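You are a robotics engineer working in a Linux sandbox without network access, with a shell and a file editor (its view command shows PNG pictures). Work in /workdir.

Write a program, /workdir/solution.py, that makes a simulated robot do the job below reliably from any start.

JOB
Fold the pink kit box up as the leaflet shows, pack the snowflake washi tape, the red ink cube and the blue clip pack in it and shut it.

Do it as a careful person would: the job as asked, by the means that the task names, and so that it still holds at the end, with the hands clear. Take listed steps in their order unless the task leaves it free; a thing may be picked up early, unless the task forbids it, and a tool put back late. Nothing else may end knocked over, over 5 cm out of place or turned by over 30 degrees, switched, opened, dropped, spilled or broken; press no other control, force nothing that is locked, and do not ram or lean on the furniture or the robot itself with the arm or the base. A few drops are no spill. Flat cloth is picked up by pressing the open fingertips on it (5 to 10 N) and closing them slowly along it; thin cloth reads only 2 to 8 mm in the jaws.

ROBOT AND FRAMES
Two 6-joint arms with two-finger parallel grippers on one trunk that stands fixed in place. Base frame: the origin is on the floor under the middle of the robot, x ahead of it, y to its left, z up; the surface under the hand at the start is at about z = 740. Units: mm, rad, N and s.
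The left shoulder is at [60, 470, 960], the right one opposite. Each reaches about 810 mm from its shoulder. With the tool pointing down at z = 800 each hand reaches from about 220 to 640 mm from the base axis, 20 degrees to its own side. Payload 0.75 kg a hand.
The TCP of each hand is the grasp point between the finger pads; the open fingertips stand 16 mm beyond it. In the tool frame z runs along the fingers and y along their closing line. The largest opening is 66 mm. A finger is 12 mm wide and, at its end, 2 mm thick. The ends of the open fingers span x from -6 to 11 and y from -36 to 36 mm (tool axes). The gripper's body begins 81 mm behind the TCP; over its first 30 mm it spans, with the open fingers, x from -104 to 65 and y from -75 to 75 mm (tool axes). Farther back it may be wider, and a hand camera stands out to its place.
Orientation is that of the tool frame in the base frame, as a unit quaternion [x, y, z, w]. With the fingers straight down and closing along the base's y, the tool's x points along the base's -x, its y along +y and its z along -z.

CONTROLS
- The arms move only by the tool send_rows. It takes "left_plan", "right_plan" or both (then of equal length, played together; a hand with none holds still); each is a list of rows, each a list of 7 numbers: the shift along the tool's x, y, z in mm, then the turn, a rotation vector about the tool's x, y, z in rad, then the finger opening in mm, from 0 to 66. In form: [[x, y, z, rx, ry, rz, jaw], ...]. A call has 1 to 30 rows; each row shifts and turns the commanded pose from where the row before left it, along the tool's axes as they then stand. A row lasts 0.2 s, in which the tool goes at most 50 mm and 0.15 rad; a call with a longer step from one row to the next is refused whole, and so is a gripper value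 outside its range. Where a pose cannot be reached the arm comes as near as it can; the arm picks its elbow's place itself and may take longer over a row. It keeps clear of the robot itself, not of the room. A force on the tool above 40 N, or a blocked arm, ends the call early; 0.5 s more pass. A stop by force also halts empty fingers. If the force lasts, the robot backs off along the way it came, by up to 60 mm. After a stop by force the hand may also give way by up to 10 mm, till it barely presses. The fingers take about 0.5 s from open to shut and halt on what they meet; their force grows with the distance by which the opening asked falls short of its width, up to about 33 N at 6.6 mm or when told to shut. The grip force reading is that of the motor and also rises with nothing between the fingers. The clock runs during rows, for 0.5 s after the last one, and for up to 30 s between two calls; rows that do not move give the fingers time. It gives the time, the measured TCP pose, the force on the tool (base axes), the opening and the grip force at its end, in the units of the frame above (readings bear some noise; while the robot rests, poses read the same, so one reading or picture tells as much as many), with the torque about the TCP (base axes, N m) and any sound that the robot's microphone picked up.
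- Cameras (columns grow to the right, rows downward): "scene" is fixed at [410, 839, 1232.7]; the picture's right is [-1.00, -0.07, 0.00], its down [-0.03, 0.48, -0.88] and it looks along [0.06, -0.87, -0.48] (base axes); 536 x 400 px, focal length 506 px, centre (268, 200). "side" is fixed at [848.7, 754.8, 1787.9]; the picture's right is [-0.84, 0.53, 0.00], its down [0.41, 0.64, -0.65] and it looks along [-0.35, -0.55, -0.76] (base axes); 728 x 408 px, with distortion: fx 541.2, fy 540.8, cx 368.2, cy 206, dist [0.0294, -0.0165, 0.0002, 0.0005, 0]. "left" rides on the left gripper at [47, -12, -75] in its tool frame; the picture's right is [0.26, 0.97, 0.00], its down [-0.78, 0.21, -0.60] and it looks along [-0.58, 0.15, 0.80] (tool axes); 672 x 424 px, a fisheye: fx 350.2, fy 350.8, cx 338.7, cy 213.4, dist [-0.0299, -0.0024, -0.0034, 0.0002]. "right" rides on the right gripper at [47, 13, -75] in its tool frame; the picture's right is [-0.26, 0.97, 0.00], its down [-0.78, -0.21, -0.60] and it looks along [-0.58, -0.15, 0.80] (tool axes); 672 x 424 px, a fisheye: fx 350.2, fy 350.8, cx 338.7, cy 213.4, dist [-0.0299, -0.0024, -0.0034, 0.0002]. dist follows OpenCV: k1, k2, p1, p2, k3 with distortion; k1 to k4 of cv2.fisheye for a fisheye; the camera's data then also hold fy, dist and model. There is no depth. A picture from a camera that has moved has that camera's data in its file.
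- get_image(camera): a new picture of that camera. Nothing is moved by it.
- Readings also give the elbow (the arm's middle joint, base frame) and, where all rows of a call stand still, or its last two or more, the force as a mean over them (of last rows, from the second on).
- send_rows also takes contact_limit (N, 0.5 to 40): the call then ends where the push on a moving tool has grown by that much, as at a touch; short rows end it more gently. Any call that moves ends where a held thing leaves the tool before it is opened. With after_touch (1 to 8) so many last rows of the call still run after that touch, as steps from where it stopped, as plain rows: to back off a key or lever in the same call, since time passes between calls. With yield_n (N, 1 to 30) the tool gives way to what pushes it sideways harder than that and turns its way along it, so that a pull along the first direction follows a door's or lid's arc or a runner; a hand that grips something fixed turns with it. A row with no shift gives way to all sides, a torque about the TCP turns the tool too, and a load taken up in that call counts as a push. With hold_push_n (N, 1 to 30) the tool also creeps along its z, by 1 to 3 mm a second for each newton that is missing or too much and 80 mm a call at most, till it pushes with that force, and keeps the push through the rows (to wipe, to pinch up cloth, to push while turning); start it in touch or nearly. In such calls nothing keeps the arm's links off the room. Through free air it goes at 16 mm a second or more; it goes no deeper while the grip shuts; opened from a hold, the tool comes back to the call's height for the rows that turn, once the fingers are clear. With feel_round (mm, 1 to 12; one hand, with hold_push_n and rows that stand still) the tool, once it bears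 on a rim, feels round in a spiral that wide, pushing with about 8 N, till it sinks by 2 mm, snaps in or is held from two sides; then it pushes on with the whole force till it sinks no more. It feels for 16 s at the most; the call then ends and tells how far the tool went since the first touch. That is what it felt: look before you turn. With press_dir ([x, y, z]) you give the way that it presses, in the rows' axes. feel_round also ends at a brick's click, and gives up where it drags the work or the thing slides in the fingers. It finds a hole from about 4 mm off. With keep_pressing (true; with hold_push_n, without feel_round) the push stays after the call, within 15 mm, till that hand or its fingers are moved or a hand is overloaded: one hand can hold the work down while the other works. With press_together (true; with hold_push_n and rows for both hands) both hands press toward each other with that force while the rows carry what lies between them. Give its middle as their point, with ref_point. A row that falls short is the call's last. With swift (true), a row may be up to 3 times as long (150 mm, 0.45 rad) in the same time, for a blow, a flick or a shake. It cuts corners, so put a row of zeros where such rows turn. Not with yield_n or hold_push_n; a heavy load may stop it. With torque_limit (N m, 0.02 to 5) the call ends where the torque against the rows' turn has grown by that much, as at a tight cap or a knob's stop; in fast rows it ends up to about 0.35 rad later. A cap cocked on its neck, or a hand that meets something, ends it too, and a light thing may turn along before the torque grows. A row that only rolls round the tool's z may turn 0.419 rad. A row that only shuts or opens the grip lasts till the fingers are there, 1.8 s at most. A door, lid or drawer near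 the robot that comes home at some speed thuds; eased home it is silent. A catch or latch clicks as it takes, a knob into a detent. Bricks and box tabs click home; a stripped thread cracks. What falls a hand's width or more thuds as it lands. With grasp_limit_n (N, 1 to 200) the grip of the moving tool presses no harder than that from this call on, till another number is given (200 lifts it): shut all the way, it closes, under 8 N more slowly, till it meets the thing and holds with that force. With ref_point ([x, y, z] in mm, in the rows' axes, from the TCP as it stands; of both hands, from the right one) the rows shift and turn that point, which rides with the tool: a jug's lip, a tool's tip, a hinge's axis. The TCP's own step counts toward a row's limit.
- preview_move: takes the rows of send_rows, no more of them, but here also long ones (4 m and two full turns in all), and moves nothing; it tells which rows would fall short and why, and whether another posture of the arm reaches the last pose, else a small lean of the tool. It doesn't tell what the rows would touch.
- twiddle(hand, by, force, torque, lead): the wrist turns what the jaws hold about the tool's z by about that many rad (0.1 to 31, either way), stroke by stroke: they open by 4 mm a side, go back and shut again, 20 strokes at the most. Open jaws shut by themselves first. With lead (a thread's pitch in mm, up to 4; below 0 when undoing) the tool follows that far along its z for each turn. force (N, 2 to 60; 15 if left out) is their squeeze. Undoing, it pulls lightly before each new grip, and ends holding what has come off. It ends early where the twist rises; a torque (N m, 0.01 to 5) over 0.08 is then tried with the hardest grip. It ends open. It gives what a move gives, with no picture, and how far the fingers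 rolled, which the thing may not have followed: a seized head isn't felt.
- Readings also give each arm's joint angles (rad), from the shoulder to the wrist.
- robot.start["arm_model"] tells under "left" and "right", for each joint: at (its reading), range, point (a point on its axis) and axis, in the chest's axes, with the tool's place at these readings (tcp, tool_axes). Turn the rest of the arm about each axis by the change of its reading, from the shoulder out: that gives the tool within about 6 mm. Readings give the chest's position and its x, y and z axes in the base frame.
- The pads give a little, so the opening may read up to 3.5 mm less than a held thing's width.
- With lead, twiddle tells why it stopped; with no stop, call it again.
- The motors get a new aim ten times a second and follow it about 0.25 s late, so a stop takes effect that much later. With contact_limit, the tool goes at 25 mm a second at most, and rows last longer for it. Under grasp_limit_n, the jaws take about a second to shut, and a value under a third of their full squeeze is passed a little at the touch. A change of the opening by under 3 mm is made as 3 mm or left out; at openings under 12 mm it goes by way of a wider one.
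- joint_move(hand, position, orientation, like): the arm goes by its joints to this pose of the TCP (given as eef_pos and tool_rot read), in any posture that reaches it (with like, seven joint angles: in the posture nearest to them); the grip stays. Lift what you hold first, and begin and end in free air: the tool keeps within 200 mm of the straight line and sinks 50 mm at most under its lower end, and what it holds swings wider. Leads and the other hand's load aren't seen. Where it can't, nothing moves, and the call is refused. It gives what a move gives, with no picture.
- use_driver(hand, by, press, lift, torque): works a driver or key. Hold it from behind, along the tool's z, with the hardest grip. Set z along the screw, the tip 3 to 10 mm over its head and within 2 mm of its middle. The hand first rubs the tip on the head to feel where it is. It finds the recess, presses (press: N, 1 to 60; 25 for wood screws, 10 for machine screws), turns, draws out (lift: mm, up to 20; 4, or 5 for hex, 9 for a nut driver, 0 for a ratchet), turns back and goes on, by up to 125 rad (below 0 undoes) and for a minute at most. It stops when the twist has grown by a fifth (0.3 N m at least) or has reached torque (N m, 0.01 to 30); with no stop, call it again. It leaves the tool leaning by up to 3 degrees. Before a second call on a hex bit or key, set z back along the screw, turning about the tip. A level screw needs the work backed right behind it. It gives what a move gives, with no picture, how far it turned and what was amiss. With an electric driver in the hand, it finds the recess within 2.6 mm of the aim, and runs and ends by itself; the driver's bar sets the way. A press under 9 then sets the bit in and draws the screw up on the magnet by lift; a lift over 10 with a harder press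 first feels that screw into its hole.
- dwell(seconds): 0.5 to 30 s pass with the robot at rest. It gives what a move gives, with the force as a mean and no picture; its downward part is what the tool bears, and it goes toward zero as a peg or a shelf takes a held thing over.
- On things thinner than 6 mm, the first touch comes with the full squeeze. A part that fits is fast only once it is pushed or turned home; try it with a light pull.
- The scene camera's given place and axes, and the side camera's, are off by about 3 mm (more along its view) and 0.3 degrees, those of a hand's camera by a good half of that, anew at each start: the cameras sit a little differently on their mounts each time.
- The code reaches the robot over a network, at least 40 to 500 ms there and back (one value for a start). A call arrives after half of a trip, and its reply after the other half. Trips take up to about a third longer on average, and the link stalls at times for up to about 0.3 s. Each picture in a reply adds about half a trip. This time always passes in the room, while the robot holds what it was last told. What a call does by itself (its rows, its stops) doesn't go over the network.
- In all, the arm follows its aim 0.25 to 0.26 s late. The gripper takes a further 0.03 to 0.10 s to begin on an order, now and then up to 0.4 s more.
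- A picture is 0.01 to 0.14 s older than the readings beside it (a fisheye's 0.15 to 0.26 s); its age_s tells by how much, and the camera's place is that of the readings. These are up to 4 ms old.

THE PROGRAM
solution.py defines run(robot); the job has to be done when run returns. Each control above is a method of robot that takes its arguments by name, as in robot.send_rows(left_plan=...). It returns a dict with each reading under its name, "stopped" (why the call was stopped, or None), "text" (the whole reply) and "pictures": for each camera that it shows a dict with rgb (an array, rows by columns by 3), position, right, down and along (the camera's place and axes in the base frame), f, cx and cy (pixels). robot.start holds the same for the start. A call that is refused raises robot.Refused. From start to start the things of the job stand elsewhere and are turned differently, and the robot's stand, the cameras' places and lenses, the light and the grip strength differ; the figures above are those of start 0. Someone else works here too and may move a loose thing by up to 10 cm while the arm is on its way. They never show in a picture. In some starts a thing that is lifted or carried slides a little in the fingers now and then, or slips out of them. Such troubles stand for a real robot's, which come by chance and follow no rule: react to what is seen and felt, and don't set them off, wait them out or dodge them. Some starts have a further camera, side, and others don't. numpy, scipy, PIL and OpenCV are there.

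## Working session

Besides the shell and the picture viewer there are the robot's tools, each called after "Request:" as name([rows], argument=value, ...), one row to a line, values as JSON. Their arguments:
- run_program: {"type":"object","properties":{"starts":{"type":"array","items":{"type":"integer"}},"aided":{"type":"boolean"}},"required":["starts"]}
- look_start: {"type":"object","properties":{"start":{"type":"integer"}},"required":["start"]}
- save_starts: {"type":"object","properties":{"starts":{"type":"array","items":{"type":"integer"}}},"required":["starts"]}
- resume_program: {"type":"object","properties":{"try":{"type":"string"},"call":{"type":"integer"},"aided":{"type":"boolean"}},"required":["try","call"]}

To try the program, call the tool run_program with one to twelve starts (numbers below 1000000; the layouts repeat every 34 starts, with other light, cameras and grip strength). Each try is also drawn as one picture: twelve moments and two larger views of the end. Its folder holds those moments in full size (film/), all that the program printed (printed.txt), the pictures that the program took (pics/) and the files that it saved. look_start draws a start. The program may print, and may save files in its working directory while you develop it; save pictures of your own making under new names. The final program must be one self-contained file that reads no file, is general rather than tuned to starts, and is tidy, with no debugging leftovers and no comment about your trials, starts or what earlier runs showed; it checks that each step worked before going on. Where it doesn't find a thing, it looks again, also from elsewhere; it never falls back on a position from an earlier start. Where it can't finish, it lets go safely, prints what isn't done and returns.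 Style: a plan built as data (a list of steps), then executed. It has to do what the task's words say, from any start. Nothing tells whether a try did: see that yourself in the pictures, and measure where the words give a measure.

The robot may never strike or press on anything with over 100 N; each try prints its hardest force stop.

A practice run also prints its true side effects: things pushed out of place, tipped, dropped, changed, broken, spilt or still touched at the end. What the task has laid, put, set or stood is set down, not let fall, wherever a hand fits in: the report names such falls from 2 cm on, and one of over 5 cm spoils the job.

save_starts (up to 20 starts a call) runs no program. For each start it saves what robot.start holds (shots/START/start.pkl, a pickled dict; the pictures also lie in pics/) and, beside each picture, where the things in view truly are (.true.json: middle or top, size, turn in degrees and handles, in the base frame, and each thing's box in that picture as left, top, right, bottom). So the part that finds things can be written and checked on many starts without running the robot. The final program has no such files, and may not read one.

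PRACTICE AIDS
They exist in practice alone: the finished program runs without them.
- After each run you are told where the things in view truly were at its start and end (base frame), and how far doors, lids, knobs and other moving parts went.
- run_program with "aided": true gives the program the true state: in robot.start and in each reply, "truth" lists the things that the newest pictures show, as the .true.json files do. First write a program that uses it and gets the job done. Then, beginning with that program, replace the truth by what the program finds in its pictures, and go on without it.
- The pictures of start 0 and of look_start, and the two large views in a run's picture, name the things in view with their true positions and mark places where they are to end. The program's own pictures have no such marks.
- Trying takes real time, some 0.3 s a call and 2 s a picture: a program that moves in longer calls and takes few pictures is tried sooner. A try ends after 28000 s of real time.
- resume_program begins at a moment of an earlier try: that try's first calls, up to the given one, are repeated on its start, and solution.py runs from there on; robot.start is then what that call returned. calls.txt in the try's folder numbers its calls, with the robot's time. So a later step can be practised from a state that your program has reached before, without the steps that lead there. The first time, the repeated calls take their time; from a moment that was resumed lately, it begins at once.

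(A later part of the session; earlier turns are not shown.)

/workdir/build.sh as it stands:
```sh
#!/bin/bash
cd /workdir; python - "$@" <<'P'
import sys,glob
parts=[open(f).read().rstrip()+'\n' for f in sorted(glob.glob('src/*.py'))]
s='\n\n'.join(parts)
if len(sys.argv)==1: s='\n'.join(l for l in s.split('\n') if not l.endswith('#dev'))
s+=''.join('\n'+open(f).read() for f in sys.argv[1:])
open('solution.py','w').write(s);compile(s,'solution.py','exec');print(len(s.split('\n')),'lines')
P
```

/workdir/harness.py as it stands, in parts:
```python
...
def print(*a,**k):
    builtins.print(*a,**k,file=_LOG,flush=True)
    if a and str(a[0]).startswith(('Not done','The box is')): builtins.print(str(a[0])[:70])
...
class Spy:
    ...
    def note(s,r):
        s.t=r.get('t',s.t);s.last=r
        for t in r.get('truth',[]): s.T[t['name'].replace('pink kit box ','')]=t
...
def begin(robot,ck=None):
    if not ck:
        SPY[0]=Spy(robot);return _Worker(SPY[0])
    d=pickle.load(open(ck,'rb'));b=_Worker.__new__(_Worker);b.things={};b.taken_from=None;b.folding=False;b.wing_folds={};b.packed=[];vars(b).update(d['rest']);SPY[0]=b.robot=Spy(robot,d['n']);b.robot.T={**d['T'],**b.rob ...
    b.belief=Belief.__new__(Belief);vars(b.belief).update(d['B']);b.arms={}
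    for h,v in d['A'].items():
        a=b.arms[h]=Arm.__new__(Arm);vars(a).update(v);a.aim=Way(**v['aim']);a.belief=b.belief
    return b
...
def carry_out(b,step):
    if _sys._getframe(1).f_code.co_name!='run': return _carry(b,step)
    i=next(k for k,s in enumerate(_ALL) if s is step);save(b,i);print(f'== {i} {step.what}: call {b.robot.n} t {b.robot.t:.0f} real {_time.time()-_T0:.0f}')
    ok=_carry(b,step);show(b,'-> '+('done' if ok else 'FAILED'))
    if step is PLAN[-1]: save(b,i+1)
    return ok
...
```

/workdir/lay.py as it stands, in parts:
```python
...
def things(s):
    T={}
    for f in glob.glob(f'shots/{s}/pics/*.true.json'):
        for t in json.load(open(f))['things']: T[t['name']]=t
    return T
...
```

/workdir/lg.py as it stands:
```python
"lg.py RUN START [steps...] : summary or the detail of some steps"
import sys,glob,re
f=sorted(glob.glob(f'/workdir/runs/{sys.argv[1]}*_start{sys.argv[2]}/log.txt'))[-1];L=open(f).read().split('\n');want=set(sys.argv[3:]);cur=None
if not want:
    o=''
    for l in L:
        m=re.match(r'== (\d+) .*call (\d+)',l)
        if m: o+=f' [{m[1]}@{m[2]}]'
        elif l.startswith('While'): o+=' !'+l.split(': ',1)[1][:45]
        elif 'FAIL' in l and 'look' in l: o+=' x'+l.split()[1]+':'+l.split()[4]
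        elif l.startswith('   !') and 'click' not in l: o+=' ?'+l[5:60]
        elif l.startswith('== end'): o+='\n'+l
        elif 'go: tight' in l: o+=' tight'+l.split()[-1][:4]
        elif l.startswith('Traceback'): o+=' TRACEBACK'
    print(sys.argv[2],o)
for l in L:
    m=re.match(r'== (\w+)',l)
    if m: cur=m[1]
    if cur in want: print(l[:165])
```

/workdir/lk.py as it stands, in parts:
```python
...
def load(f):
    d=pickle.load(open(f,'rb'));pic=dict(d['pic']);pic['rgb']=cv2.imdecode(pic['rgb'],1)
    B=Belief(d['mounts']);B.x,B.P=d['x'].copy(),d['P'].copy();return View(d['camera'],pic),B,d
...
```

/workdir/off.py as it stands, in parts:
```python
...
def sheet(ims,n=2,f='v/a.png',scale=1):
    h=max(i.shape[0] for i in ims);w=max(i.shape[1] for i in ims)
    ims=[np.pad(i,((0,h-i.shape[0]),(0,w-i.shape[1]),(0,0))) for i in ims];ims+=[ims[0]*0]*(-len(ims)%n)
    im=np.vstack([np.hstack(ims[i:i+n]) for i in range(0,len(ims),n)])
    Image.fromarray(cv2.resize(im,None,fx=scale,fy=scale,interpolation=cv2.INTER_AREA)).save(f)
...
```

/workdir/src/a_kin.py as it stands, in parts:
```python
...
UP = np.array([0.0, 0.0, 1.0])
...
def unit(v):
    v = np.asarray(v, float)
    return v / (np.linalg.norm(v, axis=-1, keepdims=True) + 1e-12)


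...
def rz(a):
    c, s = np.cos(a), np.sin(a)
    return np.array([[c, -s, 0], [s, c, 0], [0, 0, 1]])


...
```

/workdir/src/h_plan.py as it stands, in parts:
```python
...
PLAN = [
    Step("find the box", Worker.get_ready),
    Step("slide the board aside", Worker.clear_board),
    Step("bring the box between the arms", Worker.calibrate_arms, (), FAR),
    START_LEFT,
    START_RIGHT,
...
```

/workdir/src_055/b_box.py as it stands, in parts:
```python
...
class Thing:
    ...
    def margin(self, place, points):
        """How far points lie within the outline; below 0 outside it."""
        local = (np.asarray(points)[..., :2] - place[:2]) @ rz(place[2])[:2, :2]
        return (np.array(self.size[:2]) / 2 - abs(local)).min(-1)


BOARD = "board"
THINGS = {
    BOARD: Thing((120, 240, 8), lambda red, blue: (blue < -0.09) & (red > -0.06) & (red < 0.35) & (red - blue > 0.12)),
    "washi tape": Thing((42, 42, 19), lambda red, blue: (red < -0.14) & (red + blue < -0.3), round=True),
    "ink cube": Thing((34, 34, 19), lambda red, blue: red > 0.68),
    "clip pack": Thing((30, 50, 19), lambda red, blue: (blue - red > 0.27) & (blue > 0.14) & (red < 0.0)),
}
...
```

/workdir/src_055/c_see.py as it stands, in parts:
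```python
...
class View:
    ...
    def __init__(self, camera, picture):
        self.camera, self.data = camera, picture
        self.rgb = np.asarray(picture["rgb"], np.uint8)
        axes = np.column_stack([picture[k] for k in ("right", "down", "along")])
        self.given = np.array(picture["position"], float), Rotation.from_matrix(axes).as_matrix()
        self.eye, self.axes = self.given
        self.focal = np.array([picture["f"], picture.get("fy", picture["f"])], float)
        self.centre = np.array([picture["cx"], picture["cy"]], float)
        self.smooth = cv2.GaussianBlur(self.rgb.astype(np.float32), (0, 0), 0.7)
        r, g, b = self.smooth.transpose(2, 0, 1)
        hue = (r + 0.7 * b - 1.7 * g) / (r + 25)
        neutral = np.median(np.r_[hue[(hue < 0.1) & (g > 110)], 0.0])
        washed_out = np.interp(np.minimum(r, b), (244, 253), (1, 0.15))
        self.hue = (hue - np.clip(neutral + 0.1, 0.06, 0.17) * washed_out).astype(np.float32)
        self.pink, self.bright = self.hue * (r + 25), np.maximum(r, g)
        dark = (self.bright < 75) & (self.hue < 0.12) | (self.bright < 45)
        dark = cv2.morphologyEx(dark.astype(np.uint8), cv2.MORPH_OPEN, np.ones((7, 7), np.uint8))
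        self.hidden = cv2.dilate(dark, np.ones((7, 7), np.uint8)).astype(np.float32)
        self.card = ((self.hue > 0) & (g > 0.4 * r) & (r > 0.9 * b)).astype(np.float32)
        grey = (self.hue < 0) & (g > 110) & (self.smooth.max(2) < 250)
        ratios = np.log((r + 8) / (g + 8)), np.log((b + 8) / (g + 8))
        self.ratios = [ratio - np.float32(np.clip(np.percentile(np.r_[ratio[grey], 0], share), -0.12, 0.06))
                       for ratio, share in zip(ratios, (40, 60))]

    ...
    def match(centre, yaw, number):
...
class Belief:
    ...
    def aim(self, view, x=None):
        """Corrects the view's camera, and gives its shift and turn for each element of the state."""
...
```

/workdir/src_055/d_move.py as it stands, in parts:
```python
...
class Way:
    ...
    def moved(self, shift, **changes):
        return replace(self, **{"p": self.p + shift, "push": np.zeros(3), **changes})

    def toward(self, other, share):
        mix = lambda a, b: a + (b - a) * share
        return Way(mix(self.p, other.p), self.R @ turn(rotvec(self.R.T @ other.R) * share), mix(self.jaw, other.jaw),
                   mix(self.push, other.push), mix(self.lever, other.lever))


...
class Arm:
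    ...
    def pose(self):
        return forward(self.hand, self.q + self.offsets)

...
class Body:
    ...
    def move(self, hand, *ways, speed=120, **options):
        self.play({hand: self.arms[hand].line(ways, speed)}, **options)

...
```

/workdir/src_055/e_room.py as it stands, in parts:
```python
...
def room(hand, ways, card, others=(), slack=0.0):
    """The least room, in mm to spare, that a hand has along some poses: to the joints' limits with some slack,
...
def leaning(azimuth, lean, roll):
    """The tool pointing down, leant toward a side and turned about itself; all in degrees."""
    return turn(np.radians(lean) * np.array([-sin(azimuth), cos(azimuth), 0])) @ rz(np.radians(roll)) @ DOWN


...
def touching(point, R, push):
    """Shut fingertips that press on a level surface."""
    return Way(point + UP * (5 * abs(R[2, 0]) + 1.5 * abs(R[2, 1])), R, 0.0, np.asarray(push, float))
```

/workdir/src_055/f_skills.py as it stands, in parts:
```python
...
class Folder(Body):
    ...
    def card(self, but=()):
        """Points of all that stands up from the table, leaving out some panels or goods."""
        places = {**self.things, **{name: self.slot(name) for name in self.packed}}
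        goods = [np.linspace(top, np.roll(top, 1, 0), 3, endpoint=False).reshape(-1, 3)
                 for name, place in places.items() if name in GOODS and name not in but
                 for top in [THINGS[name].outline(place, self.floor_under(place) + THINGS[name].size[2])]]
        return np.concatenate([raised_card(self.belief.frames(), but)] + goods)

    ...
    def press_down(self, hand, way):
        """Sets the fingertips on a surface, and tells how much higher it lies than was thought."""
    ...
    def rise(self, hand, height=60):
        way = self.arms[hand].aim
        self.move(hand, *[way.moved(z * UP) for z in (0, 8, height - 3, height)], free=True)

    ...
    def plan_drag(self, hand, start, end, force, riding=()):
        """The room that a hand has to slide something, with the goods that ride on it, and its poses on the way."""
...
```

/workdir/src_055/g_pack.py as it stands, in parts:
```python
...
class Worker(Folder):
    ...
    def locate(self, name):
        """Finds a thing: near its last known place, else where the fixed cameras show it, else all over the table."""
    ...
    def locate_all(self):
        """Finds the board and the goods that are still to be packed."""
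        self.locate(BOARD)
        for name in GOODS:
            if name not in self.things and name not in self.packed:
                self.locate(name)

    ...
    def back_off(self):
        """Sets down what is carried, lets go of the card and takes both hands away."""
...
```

View /workdir/runs/055_start101/film.png

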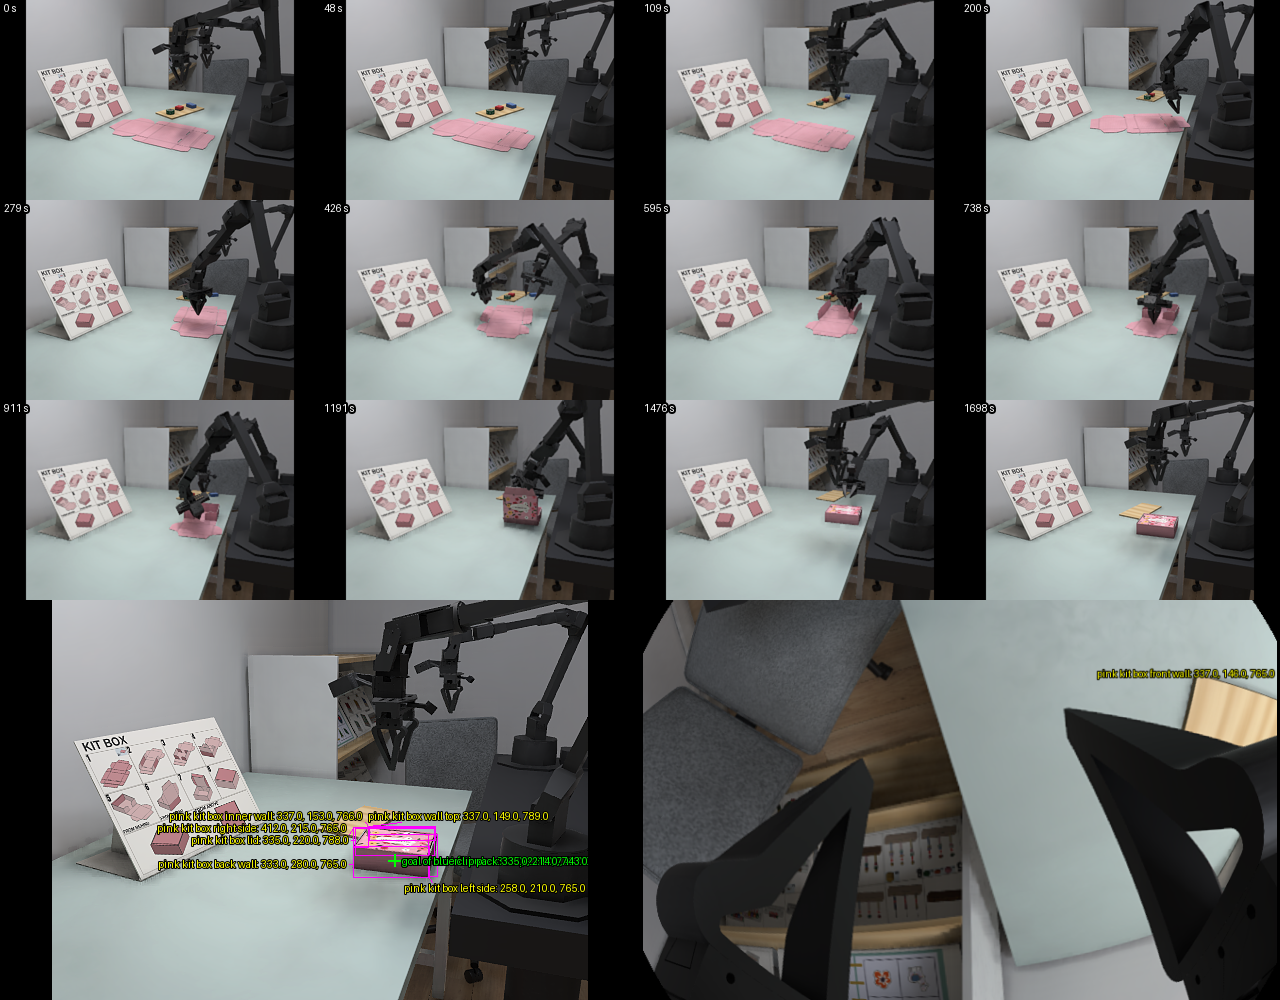

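View /workdir/runs/055_start102/film.png

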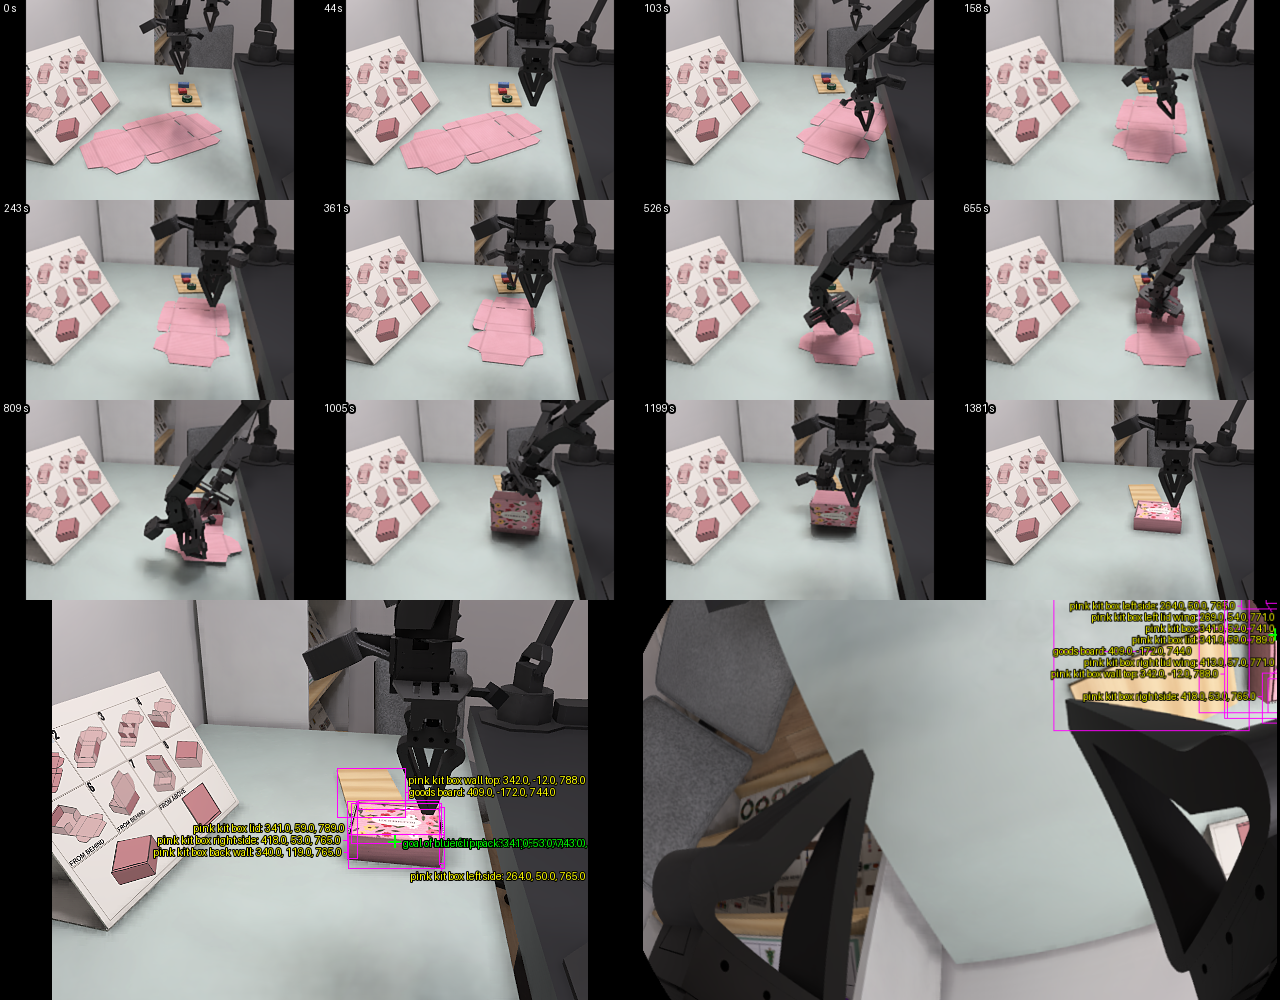

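```bash
cd /workdir; ls runs/055_start101 runs/055_start101/film; ls runs/055_start101/pics | tail -30; tail -130 runs/055_start101/calls.txt | cut -c1-150
```

```text
runs/055_start101:
calls.txt
film
film.png
pics
printed.txt
solution.py

runs/055_start101/film:
00_0s.png
01_48s.png
02_109s.png
03_200s.png
04_279s.png
05_426s.png
06_595s.png
07_738s.png
08_911s.png
09_1191s.png
10_1476s.png
11_1698s.png
693_right.json
693_right.png
696_right.json
696_right.png
708_right.json
708_right.png
710_right.json
710_right.png
720_right.json
720_right.png
722_right.json
722_right.png
732_right.json
732_right.png
734_right.json
734_right.png
743_right.json
743_right.png
745_right.json
745_right.png
754_right.json
754_right.png
757_scene.json
757_scene.png
758_side.json
758_side.png
760_left.json
760_left.png
763_right.json
763_right.png
577 1429.8 s send_rows
578 1432.0 s send_rows
579 1434.2 s send_rows
580 1436.7 s send_rows
581 1438.2 s send_rows
582 1439.5 s send_rows
583 1441.2 s send_rows
584 1445.7 s send_rows
585 1447.7 s send_rows
586 1449.6 s send_rows
587 1451.5 s send_rows
588 1452.6 s send_rows
589 1454.1 s send_rows
590 1455.4 s send_rows
591 1456.5 s send_rows
592 1458.4 s send_rows
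593 1460.1 s send_rows
594 1462.1 s send_rows
595 1463.6 s send_rows
596 1465.5 s send_rows
597 1467.0 s send_rows
598 1470.1 s send_rows
599 1476.0 s dwell
600 1481.2 s send_rows
601 1481.6 s get_image
602 1486.3 s send_rows
603 1487.8 s send_rows
604 1493.0 s send_rows
605 1494.8 s send_rows
606 1497.4 s send_rows
607 1497.8 s get_image
608 1499.2 s send_rows
609 1503.8 s send_rows
610 1504.2 s get_image
611 1512.7 s send_rows
612 1514.0 s send_rows
613 1514.4 s get_image
614 1516.3 s send_rows
615 1517.9 s send_rows
616 1520.2 s send_rows
617 1521.7 s send_rows
618 1523.8 s send_rows
619 1525.9 s send_rows
620 1528.1 s send_rows
621 1530.4 s send_rows
622 1533.7 s send_rows
623 1535.2 s send_rows
624 1536.4 s joint_move
625 1541.3 s send_rows
626 1542.4 s joint_move
627 1543.7 s send_rows
628 1544.8 s send_rows
629 1545.2 s get_image
630 1545.8 s get_image
631 1549.1 s send_rows
632 1549.5 s get_image
633 1552.4 s send_rows
634 1554.3 s send_rows
635 1554.7 s get_image
636 1557.3 s send_rows
637 1562.3 s send_rows
638 1562.7 s get_image
639 1564.6 s send_rows
640 1566.1 s send_rows
641 1568.5 s send_rows
642 1569.9 s send_rows
643 1572.1 s send_rows
644 1574.0 s send_rows
645 1576.0 s send_rows
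646 1578.0 s send_rows
647 1579.5 s send_rows
648 1582.4 s send_rows
649 1585.5 s send_rows
650 1585.9 s get_image
651 1590.6 s send_rows
652 1591.0 s get_image
653 1593.0 s send_rows
654 1594.5 s send_rows
655 1596.8 s send_rows
656 1598.3 s send_rows
657 1600.6 s send_rows
658 1602.7 s send_rows
659 1604.2 s send_rows
660 1607.2 s send_rows
661 1609.9 s send_rows
662 1610.3 s get_image
663 1614.7 s send_rows
664 1615.1 s get_image
665 1617.0 s send_rows
666 1618.5 s send_rows
667 1620.9 s send_rows
668 1622.6 s send_rows
669 1624.7 s send_rows
670 1626.3 s send_rows
671 1629.2 s send_rows
672 1632.0 s send_rows
673 1632.3 s get_image
674 1636.6 s send_rows
675 1637.0 s get_image
676 1639.0 s send_rows
677 1640.5 s send_rows
678 1642.8 s send_rows
679 1644.3 s send_rows
680 1646.0 s send_rows
681 1647.5 s send_rows
682 1650.4 s send_rows
683 1653.2 s send_rows
684 1653.6 s get_image
685 1657.9 s send_rows
686 1658.3 s get_image
687 1660.3 s send_rows
688 1661.8 s send_rows
689 1664.1 s send_rows
690 1665.6 s send_rows
691 1667.1 s send_rows
692 1668.7 s send_rows
693 1671.7 s send_rows
694 1674.4 s send_rows
695 1674.8 s get_image
696 1680.0 s send_rows
697 1681.1 s send_rows
698 1681.5 s get_image
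699 1682.1 s get_image
700 1685.4 s send_rows
701 1685.8 s get_image
702 1688.6 s send_rows
703 1691.8 s send_rows
704 1692.2 s get_image
705 1696.7 s send_rows
706 1697.8 s send_rows
```

```bash
cd /workdir; ls runs/055_start101/pics/*.png | tail -24 | xargs -n1 basename | tr '\n' ' '; python - <<'P'
from off import *
fs=sorted(glob.glob('runs/055_start101/pics/*.png'),key=lambda f:int(f.split('/')[-1].split('_')[0]))[-22:]
ims=[]
for f in fs:
    im=np.array(Image.open(f).convert('RGB'));d=json.load(open(f[:-3]+'json'))
    cv2.putText(im,f.split('/')[-1][:-4]+' '+str(np.round(d['position']).astype(int).tolist()),(10,30),0,0.9,(255,0,0),2);ims.append(im)
sheet(ims[:20],4,scale=0.5)
P
```

```text
628_left.png 632_left.png 659_right.png 665_right.png 668_right.png 671_right.png 687_scene.png 688_side.png 690_left.png 693_right.png 696_right.png 708_right.png 710_right.png 720_right.png 722_right.png 732_right.png 734_right.png 743_right.png 745_right.png 754_right.png 757_scene.png 758_side.png 760_left.png 763_right.png 
```

View /workdir/v/a.png

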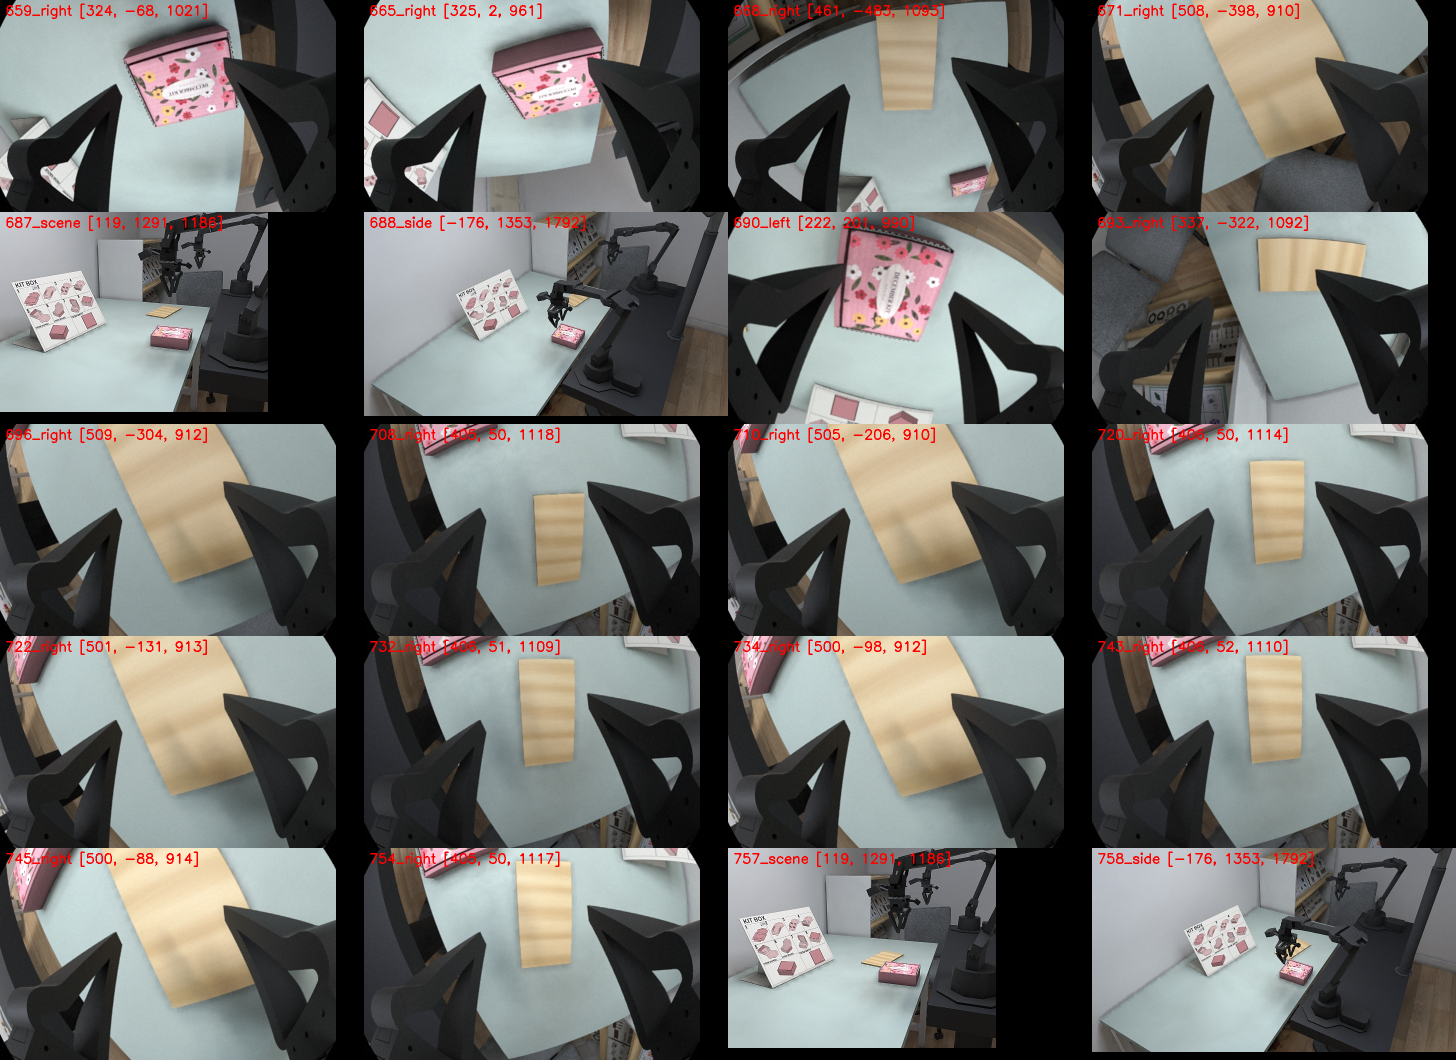

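```bash
cd /workdir; python lg.py 051 33 1 26 2>&1 | cut -c1-170 | head -90; grep -l "passed its limit" runs/05*/log.txt; grep -h -B6 -A1 "passed its limit" runs/054*/log.txt | cut -c1-200
```

```text
== 1 slide the board aside: call 21 t 42 real 45
   spot 24 scene board ok 0.68 [ 0.   2.  -0.2] [474, -14, 744]
   spot 26 right board ok 0.66 [-4.  -4.  -0.2] [474, -14, 744]
   spot 26 right washi tape ok 0.49 [-4. -3.  8.] [507, 57, 757]
   spot 26 right clip pack ok 0.98 [ -4.  -3. -91.] [434, -81, 757]
   spot 26 right ink cube ok 0.83 [-3.  -2.   1.8] [481, -18, 757]
30 drag:1138 r 430,293,-99  |@283,52,8 e -0,0,-0 F -6,-5,24 o0.0
31 drag:1140 r 430,293,-99  |@361,72,9 e 10,9,0 F -7,0,14 o0.0
32 drag:1140 r 430,293,-99  |@422,80,9 e 8,8,0 F -8,0,14 o0.0
33 drag:1140 r 430,293,-99  |@485,87,8 e 9,5,-1 F -8,0,12 o0.0
34 drag:1140 r 430,293,-99  |@546,97,9 e 8,6,1 F -8,1,13 o0.0
35 drag:1140 r 430,293,-99  |@607,106,8 e 7,5,-1 F -7,1,13 o0.0
36 drag:1142 r 430,293,-99  |@607,106,8 e 7,4,-1 F 3,2,12 o0.0
   spot 39 right board ok 0.65 [-5.  -3.1 -0.5] [479, -291, 744]
   spot 39 right washi tape ok 0.42 [-5.  -1.1  2. ] [504, -216, 757]
   spot 39 right clip pack ok 0.91 [ -6.   -2.1 -91.1] [446, -364, 757]
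   spot 39 right ink cube FAIL 0.05 [ 482.  -296.1    2.8] [487, -292, 757]
43 drag:1138 r 430,293,-99  |@560,99,8 e -0,1,0 F -8,-2,24 o0.0
44 drag:1140 r 430,293,-99  |@610,106,8 e 7,2,0 F -8,-0,11 o0.0
45 drag:1142 r 430,293,-99  |@610,107,8 e 6,2,-0 F 5,-1,15 o0.0
   spot 48 right board ok 0.56 [-6.  -3.6 -0.4] [480, -342, 744]
   spot 48 right washi tape ok 0.46 [-5.  -1.6  2. ] [505, -267, 757]
   spot 48 right clip pack ok 1.00 [ -6.   -2.6 -90.1] [446, -415, 757]
   spot 48 right ink cube FAIL 0.22 [ 482.  -347.6    2.8] [487, -343, 757]
48 -> done 430,293,-99 
== 26 slide the board back: call 581 t 1488 real 1571
   spot 584 right board ok 0.71 [-6.  -1.6  0.5] [480, -342, 744]
588 drag:1138 r 338,209,2  |@122,-552,9 e 1,4,-0 F 2,-7,17 o0.0
589 drag:1140 r 338,209,2  |@121,-478,9 e -1,7,-0 F -2,-7,18 o0.0
590 drag:1140 r 338,209,2  |@120,-413,9 e -3,6,0 F -1,-9,18 o0.0
591 drag:1140 r 338,209,2  |@122,-348,9 e -3,6,-0 F -3,-9,20 o0.0
592 drag:1140 r 338,209,2  |@122,-282,10 e -4,7,0 F -2,-9,20 o0.0
593 drag:1140 r 338,209,2  |@120,-219,10 e -7,5,0 F -2,-11,19 o0.0
594 drag:1142 r 338,209,2  |@121,-221,9 e -6,4,-1 F 2,4,20 o0.0
   re-anchor [  3.5  35.3 -45.4   0.8  17.3 -12.3]
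   spot 597 right board ok 0.78 [-3.   1.  -0.4] [467, -29, 744]
597 -> done 338,209,2 
   re-anchor [  -3.4   91.7 -179.8    4.6   96.    -8.3]
   go: tight -102.84561992842849
The box is folded, packed and shut.
runs/050_start33/log.txt
runs/052_start25/log.txt
runs/053_start40/log.txt
runs/053_start41/log.txt
runs/054_start50/log.txt
   look 792 right ok 272/317 s1 [-2.9 -0.6  0.4] 
   plan -1 left ('back wall', 1, 0)
   look 795 left ok 36/39 s1 [-2.  -1.8 -0.4] 
799 press_dow:1093 r 346,63,1 wt=91 iw=88 |@-2,-43,50 e -2,1,-0 F -1,-3,16 o19.6
   look 800 left ok 37/41 s0 [-2.2 -2.  -0.6] 
802 swing_lid:1576 l 346,63,1 lbe=89 bw=78 lid=44 rbe=89 |@-0,65,72 e -0,-6,10 F -6,7,18 o53.8
   ! 803 stops so far: 1, the hardest at 42 N | stopped in row 6 (left hand): the force on the tool passed its limit at 42 N (the readings are from after the stop); the commanded pose is now the measu
803 swing_lid:1576 l 348,52,0 bw=80 |@3,52,73 e 0,0,0 F 1,-1,-0 o55.8
While trying to shut the lid: the move was stopped: stopped in row 6 (left hand): the force on the tool passed its limit at 42 N (the readings are from after the stop); the commanded pose is now the m
   re-anchor guessed [ 0.4 -3.6  5.6 -1.1 -5.4 -0.9] [-0.9  1.2 -0.8]
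```

```bash
cd /workdir; python - <<'P'
import glob,json,numpy as np
fs=sorted(glob.glob('runs/055_start101/pics/*.json'),key=lambda f:int(f.split('/')[-1].split('_')[0]))
for f in fs[:28]:
    d=json.load(open(f));print(f.split('/')[-1],np.round(d['position']).astype(int).tolist(),end='; ')
P
echo; grep -B8 -A3 "passed its limit" runs/050_start33/log.txt | cut -c1-170 | head -30; echo; python - <<'P'
import glob,re,numpy as np
for f in sorted(glob.glob('/workdir/runs/05[1-4]_start*/log.txt')):
    step=None;o={1:[],26:[]}
    for l in open(f):
        m=re.match(r'== (\d+) ',l)
        if m: step=int(m[1])
        if step in o and ' drag:' in l:
            m=re.search(r'drag:(\d+).* e (\S+) F (\S+)',l);F=np.array(m[3].split(','),float);o[step].append((int(m[1]),F))
    s=''
    for st,r in o.items():
        if r:
            ln=min(k for k,_ in r);mid=np.array([F for k,F in r if k==ln+2])
            s+=f" [{st}] n={sum(k==ln for k,_ in r)} Fz {mid[:,2].min():.0f}..{mid[:,2].max():.0f} mu {np.median(np.hypot(mid[:,0],mid[:,1])/mid[:,2]):.2f}"
    if s: print(f.split('/')[3],s)
P
```

```text
000_left.json [350, 251, 1048]; 000_scene.json [119, 1291, 1186]; 000_side.json [-176, 1353, 1792]; 000_right.json [304, -21, 1066]; 006_scene.json [119, 1291, 1186]; 007_side.json [-176, 1353, 1792]; 009_left.json [318, 280, 993]; 012_left.json [304, 385, 950]; 014_left.json [342, 187, 902]; 017_left.json [429, 553, 901]; 021_right.json [368, 52, 906]; 023_right.json [442, -44, 923]; 026_right.json [257, 90, 922]; 030_scene.json [119, 1291, 1186]; 032_right.json [364, -109, 1088]; 035_right.json [468, -8, 922]; 052_right.json [585, -241, 1092]; 056_right.json [442, -158, 917]; 070_right.json [565, -440, 1091]; 073_right.json [462, -294, 923]; 084_right.json [463, -471, 1095]; 087_right.json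 [471, -272, 919]; 097_right.json [589, -237, 1089]; 101_left.json [365, 394, 947]; 114_scene.json [119, 1291, 1186]; 116_left.json [209, 126, 971]; 119_left.json [340, 239, 922]; 132_scene.json [119, 1291, 1186]; 
   spot 28 right washi tape ok 0.38/0.72 [-2. -1.  8.] [507, 57, 757]
   spot 28 right ink cube ok 0.70/0.82 [-2.   0.   1.8] [481, -18, 757]
   spot 28 right clip pack ok 0.85/0.97 [-3.  -1.  -1.6] [434, -81, 757]
33 drag:1132 r 430,293,-99  |@606,106,8 e 5,3,-1 F 2,2,6 o0.0
   spot 36 right board ok 0.56/0.56 [-3.  -2.  -0.7] [475, -292, 744]
   spot 36 right washi tape ok 0.35/0.70 [-2. -2. -2.] [495, -212, 757]
   spot 36 right ink cube FAIL 0.05/0.51 [ 479.  -336.     2.8] [483, -288, 757]
   spot 36 right clip pack ok 0.83/0.97 [-3.  -2.  -1.4] [446, -360, 757]
   ! 39 stops so far: 1, the hardest at 42 N | stopped in row 6 (right hand): the force on the tool passed its limit at 42 N (the readings are from after the stop); the c
While trying to slide the board aside: the move was stopped: stopped in row 6 (right hand): the force on the tool passed its limit at 42 N (the readings are from after th
   re-anchor [-0.9  8.5 -3.7  0.  -0.8 -0. ]
   re-anchor [-2.  15.4  6.9  2.  -1.2 -7. ]
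   look 47 scene ok 305/322 s0 [-2.6 -2.1  0.1] 

051_start15  [1] n=2 Fz 12..16 mu 0.47 [26] n=2 Fz 19..20 mu 0.45
051_start16  [1] n=1 Fz 11..13 mu 0.60 [26] n=1 Fz 18..20 mu 0.53
051_start17  [1] n=1 Fz 13..15 mu 0.60 [26] n=1 Fz 18..22 mu 0.48
051_start18  [1] n=1 Fz 14..15 mu 0.61 [26] n=1 Fz 18..20 mu 0.48
051_start19  [1] n=1 Fz 13..14 mu 0.65 [26] n=1 Fz 18..21 mu 0.50
051_start20  [1] n=1 Fz 14..15 mu 0.61 [26] n=1 Fz 20..22 mu 0.52
051_start21  [1] n=1 Fz 13..15 mu 0.56 [26] n=1 Fz 20..22 mu 0.48
051_start22  [1] n=1 Fz 14..15 mu 0.57 [26] n=1 Fz 18..21 mu 0.51
051_start33  [1] n=2 Fz 11..14 mu 0.60 [26] n=1 Fz 18..20 mu 0.47
051_start4  [1] n=1 Fz 14..15 mu 0.55 [26] n=1 Fz 16..19 mu 0.46
051_start5  [1] n=2 Fz 11..16 mu 0.53 [26] n=2 Fz 18..23 mu 0.45
051_start9  [1] n=4 Fz 0..13 mu 0.88 [26] n=2 Fz 18..20 mu 0.45
052_start17  [1] n=1 Fz 12..13 mu 0.64 [26] n=1 Fz 18..20 mu 0.51
052_start23  [1] n=1 Fz 12..14 mu 0.66 [26] n=1 Fz 19..21 mu 0.46
052_start24  [1] n=2 Fz 13..13 mu 0.49 [26] n=1 Fz 19..19 mu 0.48
052_start25  [1] n=2 Fz 14..17 mu 0.49 [26] n=1 Fz 17..25 mu 0.47
052_start26  [1] n=2 Fz 12..15 mu 0.54 [26] n=1 Fz 16..19 mu 0.50
052_start27  [1] n=1 Fz 15..16 mu 0.54 [26] n=1 Fz 18..18 mu 0.46
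052_start28  [1] n=1 Fz 10..12 mu 0.65 [26] n=1 Fz 19..22 mu 0.53
052_start30  [1] n=1 Fz 17..17 mu 0.50
052_start31  [1] n=1 Fz 11..14 mu 0.59 [26] n=1 Fz 19..21 mu 0.48
052_start32  [1] n=1 Fz 13..15 mu 0.60
053_start35  [1] n=1 Fz 16..16 mu 0.56 [26] n=1 Fz 23..23 mu 0.48
053_start36  [1] n=1 Fz 15..16 mu 0.61 [26] n=1 Fz 20..24 mu 0.48
053_start37  [1] n=2 Fz 3..15 mu 0.53 [26] n=1 Fz 18..22 mu 0.45
053_start38  [1] n=1 Fz 14..14 mu 0.54 [26] n=1 Fz 16..21 mu 0.51
053_start39  [1] n=1 Fz 16..17 mu 0.59
053_start40  [1] n=1 Fz 12..13 mu 0.63 [26] n=2 Fz 19..21 mu 0.48
053_start41  [1] n=1 Fz 13..14 mu 0.61 [26] n=1 Fz 21..22 mu 0.47
053_start42  [1] n=2 Fz 5..15 mu 0.49
053_start43  [1] n=1 Fz 14..15 mu 0.56
053_start44  [1] n=2 Fz 14..17 mu 0.47 [26] n=2 Fz 18..21 mu 0.45
054_start39  [1] n=1 Fz 14..16 mu 0.58 [26] n=1 Fz 19..20 mu 0.52
054_start40  [1] n=1 Fz 11..13 mu 0.62 [26] n=1 Fz 14..19 mu 0.46
054_start42  [1] n=2 Fz 3..15 mu 0.42 [26] n=2 Fz 18..21 mu 0.46
054_start43  [1] n=1 Fz 12..14 mu 0.52 [26] n=1 Fz 17..22 mu 0.55
054_start45  [1] n=1 Fz 13..15 mu 0.54 [26] n=1 Fz 19..22 mu 0.50
054_start46  [1] n=2 Fz 14..16 mu 0.48 [26] n=2 Fz 19..22 mu 0.49
054_start47  [1] n=2 Fz 13..14 mu 0.52 [26] n=2 Fz 18..21 mu 0.49
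054_start48  [1] n=2 Fz 12..13 mu 0.52 [26] n=2 Fz 13..21 mu 0.49
054_start49  [1] n=2 Fz 13..16 mu 0.49 [26] n=2 Fz 18..21 mu 0.40
054_start50  [1] n=3 Fz 2..14 mu 0.54 [26] n=1 Fz 19..20 mu 0.47<stdin>:13: RuntimeWarning: divide by zero encountered in divide
```

```bash
cd /workdir; python - <<'P'
import glob,re,numpy as np
for f in sorted(glob.glob('/workdir/runs/05[1-4]_start*/log.txt')):
    step=None;last=None;P=[];out={1:[],26:[]}
    for l in open(f):
        m=re.match(r'== (\d+) ',l)
        if m: step=int(m[1]);last=None;P=[]
        if step not in out: continue
        if ' drag:' in l: P.append(np.array(re.search(r'@(\S+)',l)[1].split(','),float))
        if 'spot' in l and 'board' in l:
            m=re.search(r'\[(-?\d+), (-?\d+), 744\]',l)
            if m:
                p=np.array([m[1],m[2]],float)
                if P and last is not None: out[step].append(f"{np.linalg.norm(p-last):.0f}/{np.linalg.norm((P[-1]-P[0])[:2]):.0f}")
                last=p;P=[]
    print(f.split('/')[3],' '.join(out[1]),'|',' '.join(out[26]))
P
```

```text
051_start15 133/175 22/45 | 120/151 34/32
051_start16 176/174 | 181/184
051_start17 254/254 | 259/259
051_start18 188/193 | 192/196
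051_start19 248/257 | 246/256
051_start20 218/216 | 220/222
051_start21 240/241 | 242/231
051_start22 193/192 | 201/203
051_start33 277/328 51/51 | 313/331
051_start4 123/141 | 123/129
051_start5 91/122 17/29 | 79/112 17/29
051_start9 31/247 122/221 45/95 36/46 | 201/239 29/39
052_start17 252/253 | 252/255
052_start23 230/240 | 232/236
052_start24 115/138 22/29 | 132/142
052_start25 227/268 33/43 | 246/263
052_start26 155/199 27/37 | 179/188
052_start27 59/85 | 58/61
052_start28 147/148 | 150/152
052_start30 101/116 | 
052_start31 188/190 | 192/194
052_start32 226/226 | 
053_start35 67/67 | 72/73
053_start36 203/203 | 208/207
053_start37 131/177 44/69 | 170/180
053_start38 120/137 | 118/123
053_start39 124/125 | 
053_start40 96/95 | 2/0 106/106
053_start41 207/220 | 212/213
053_start42 123/216 73/92 | 
053_start43 246/255 | 
053_start44 143/187 33/47 | 139/181 29/38
054_start39 126/124 | 117/122
054_start40 83/98 | 90/96
054_start42 143/214 58/74 | 142/206 50/61
054_start43 247/257 | 250/255
054_start45 180/179 | 181/186
054_start46 110/198 75/94 | 150/194 28/42
054_start47 187/246 51/63 | 190/248 45/52
054_start48 166/198 17/26 | 68/175 100/118
054_start49 125/172 42/53 | 123/175 38/42
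054_start50 108/174 59/89 33/43 | 197/208
```

```bash
cd /workdir
cat > x8.py <<'E'
def trial(b,sign,force,speed,lean=None,jaw=0,L=90):
    b.locate(BOARD);p0=np.array(b.robot.T['goods board']['centre'][:2]);y0=b.robot.T['goods board']['yaw']
    place,riding=b.things[BOARD],b.riding()
    spots=np.array([(x,y,0) for x in np.linspace(-42,42,7) for y in np.linspace(-60,60,9)])@rz(place[2]).T+[*place[:2],748]
    free=np.min([-THINGS[n].margin(b.things[n],spots) for n in riding]+[np.full(len(spots),28)],0)
    start=spots[(free-np.linalg.norm(spots[:,:2]-place[:2],axis=1)/8).argmax()]
    spare,path=b.plan_drag('right',start,start+[0,sign*L,0],force,riding)
    if lean is not None:
        P=[[touching(p,R,-force*UP) for p in np.linspace(start,start+[0,sign*L,0],5)] for R in [leaning(90*sign*np.sign(lean),abs(lean),roll) for roll in (0,90,180,270)]]
        path=max(P,key=lambda p:room('right',p[:1],b.card()))
    hand='right';arm,way=b.arms[hand],unit(path[-1].p-path[0].p)
    height,pull=b.press_down(hand,path[0]),path[0].push+0.5*force*way
    b.move(hand,replace(arm.aim,push=pull),speed=60);F=[];a=arm.pose[0]
    for share in (0.5,1):
        b.move(hand,path[0].toward(path[-1],share).moved(6*way+height*UP,push=pull),speed=speed);F.append(arm.force.round().tolist())
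        height+=np.clip((arm.pose[0]-arm.aim.p)[2],-3,3)
    c=arm.pose[0];b.move(hand,replace(arm.aim,push=path[0].push),speed=60);b.rise(hand)
    b.note(BOARD,place+[0,sign*L*.8,0]);b.locate(BOARD);p1=np.array(b.robot.T['goods board']['centre'][:2])
    print('TRIAL',sign,force,speed,lean,'z',path[0].R[:,2].round(2).tolist(),f"{np.linalg.norm(p1-p0):.0f}/{np.linalg.norm((c-a)[:2]):.0f}",b.robot.T['goods board']['yaw']-y0,F)
def run(robot):
    b=begin(robot);carry_out(b,PLAN[0]);b.locate_all()
    try:
        trial(b,-1,19,60)
        for k in [(19,60),(29,60),(19,20),(19,150),(19,60,25),(19,60,-25)]:
            for sign in (-1,1):
                try: trial(b,sign,*k)
                except Trouble as e: print('TRIAL',sign,k,e);b.back_off()
    except Exception: print(traceback.format_exc())
E
./build.sh harness.py x8.py
```

```text
2207 lines
```

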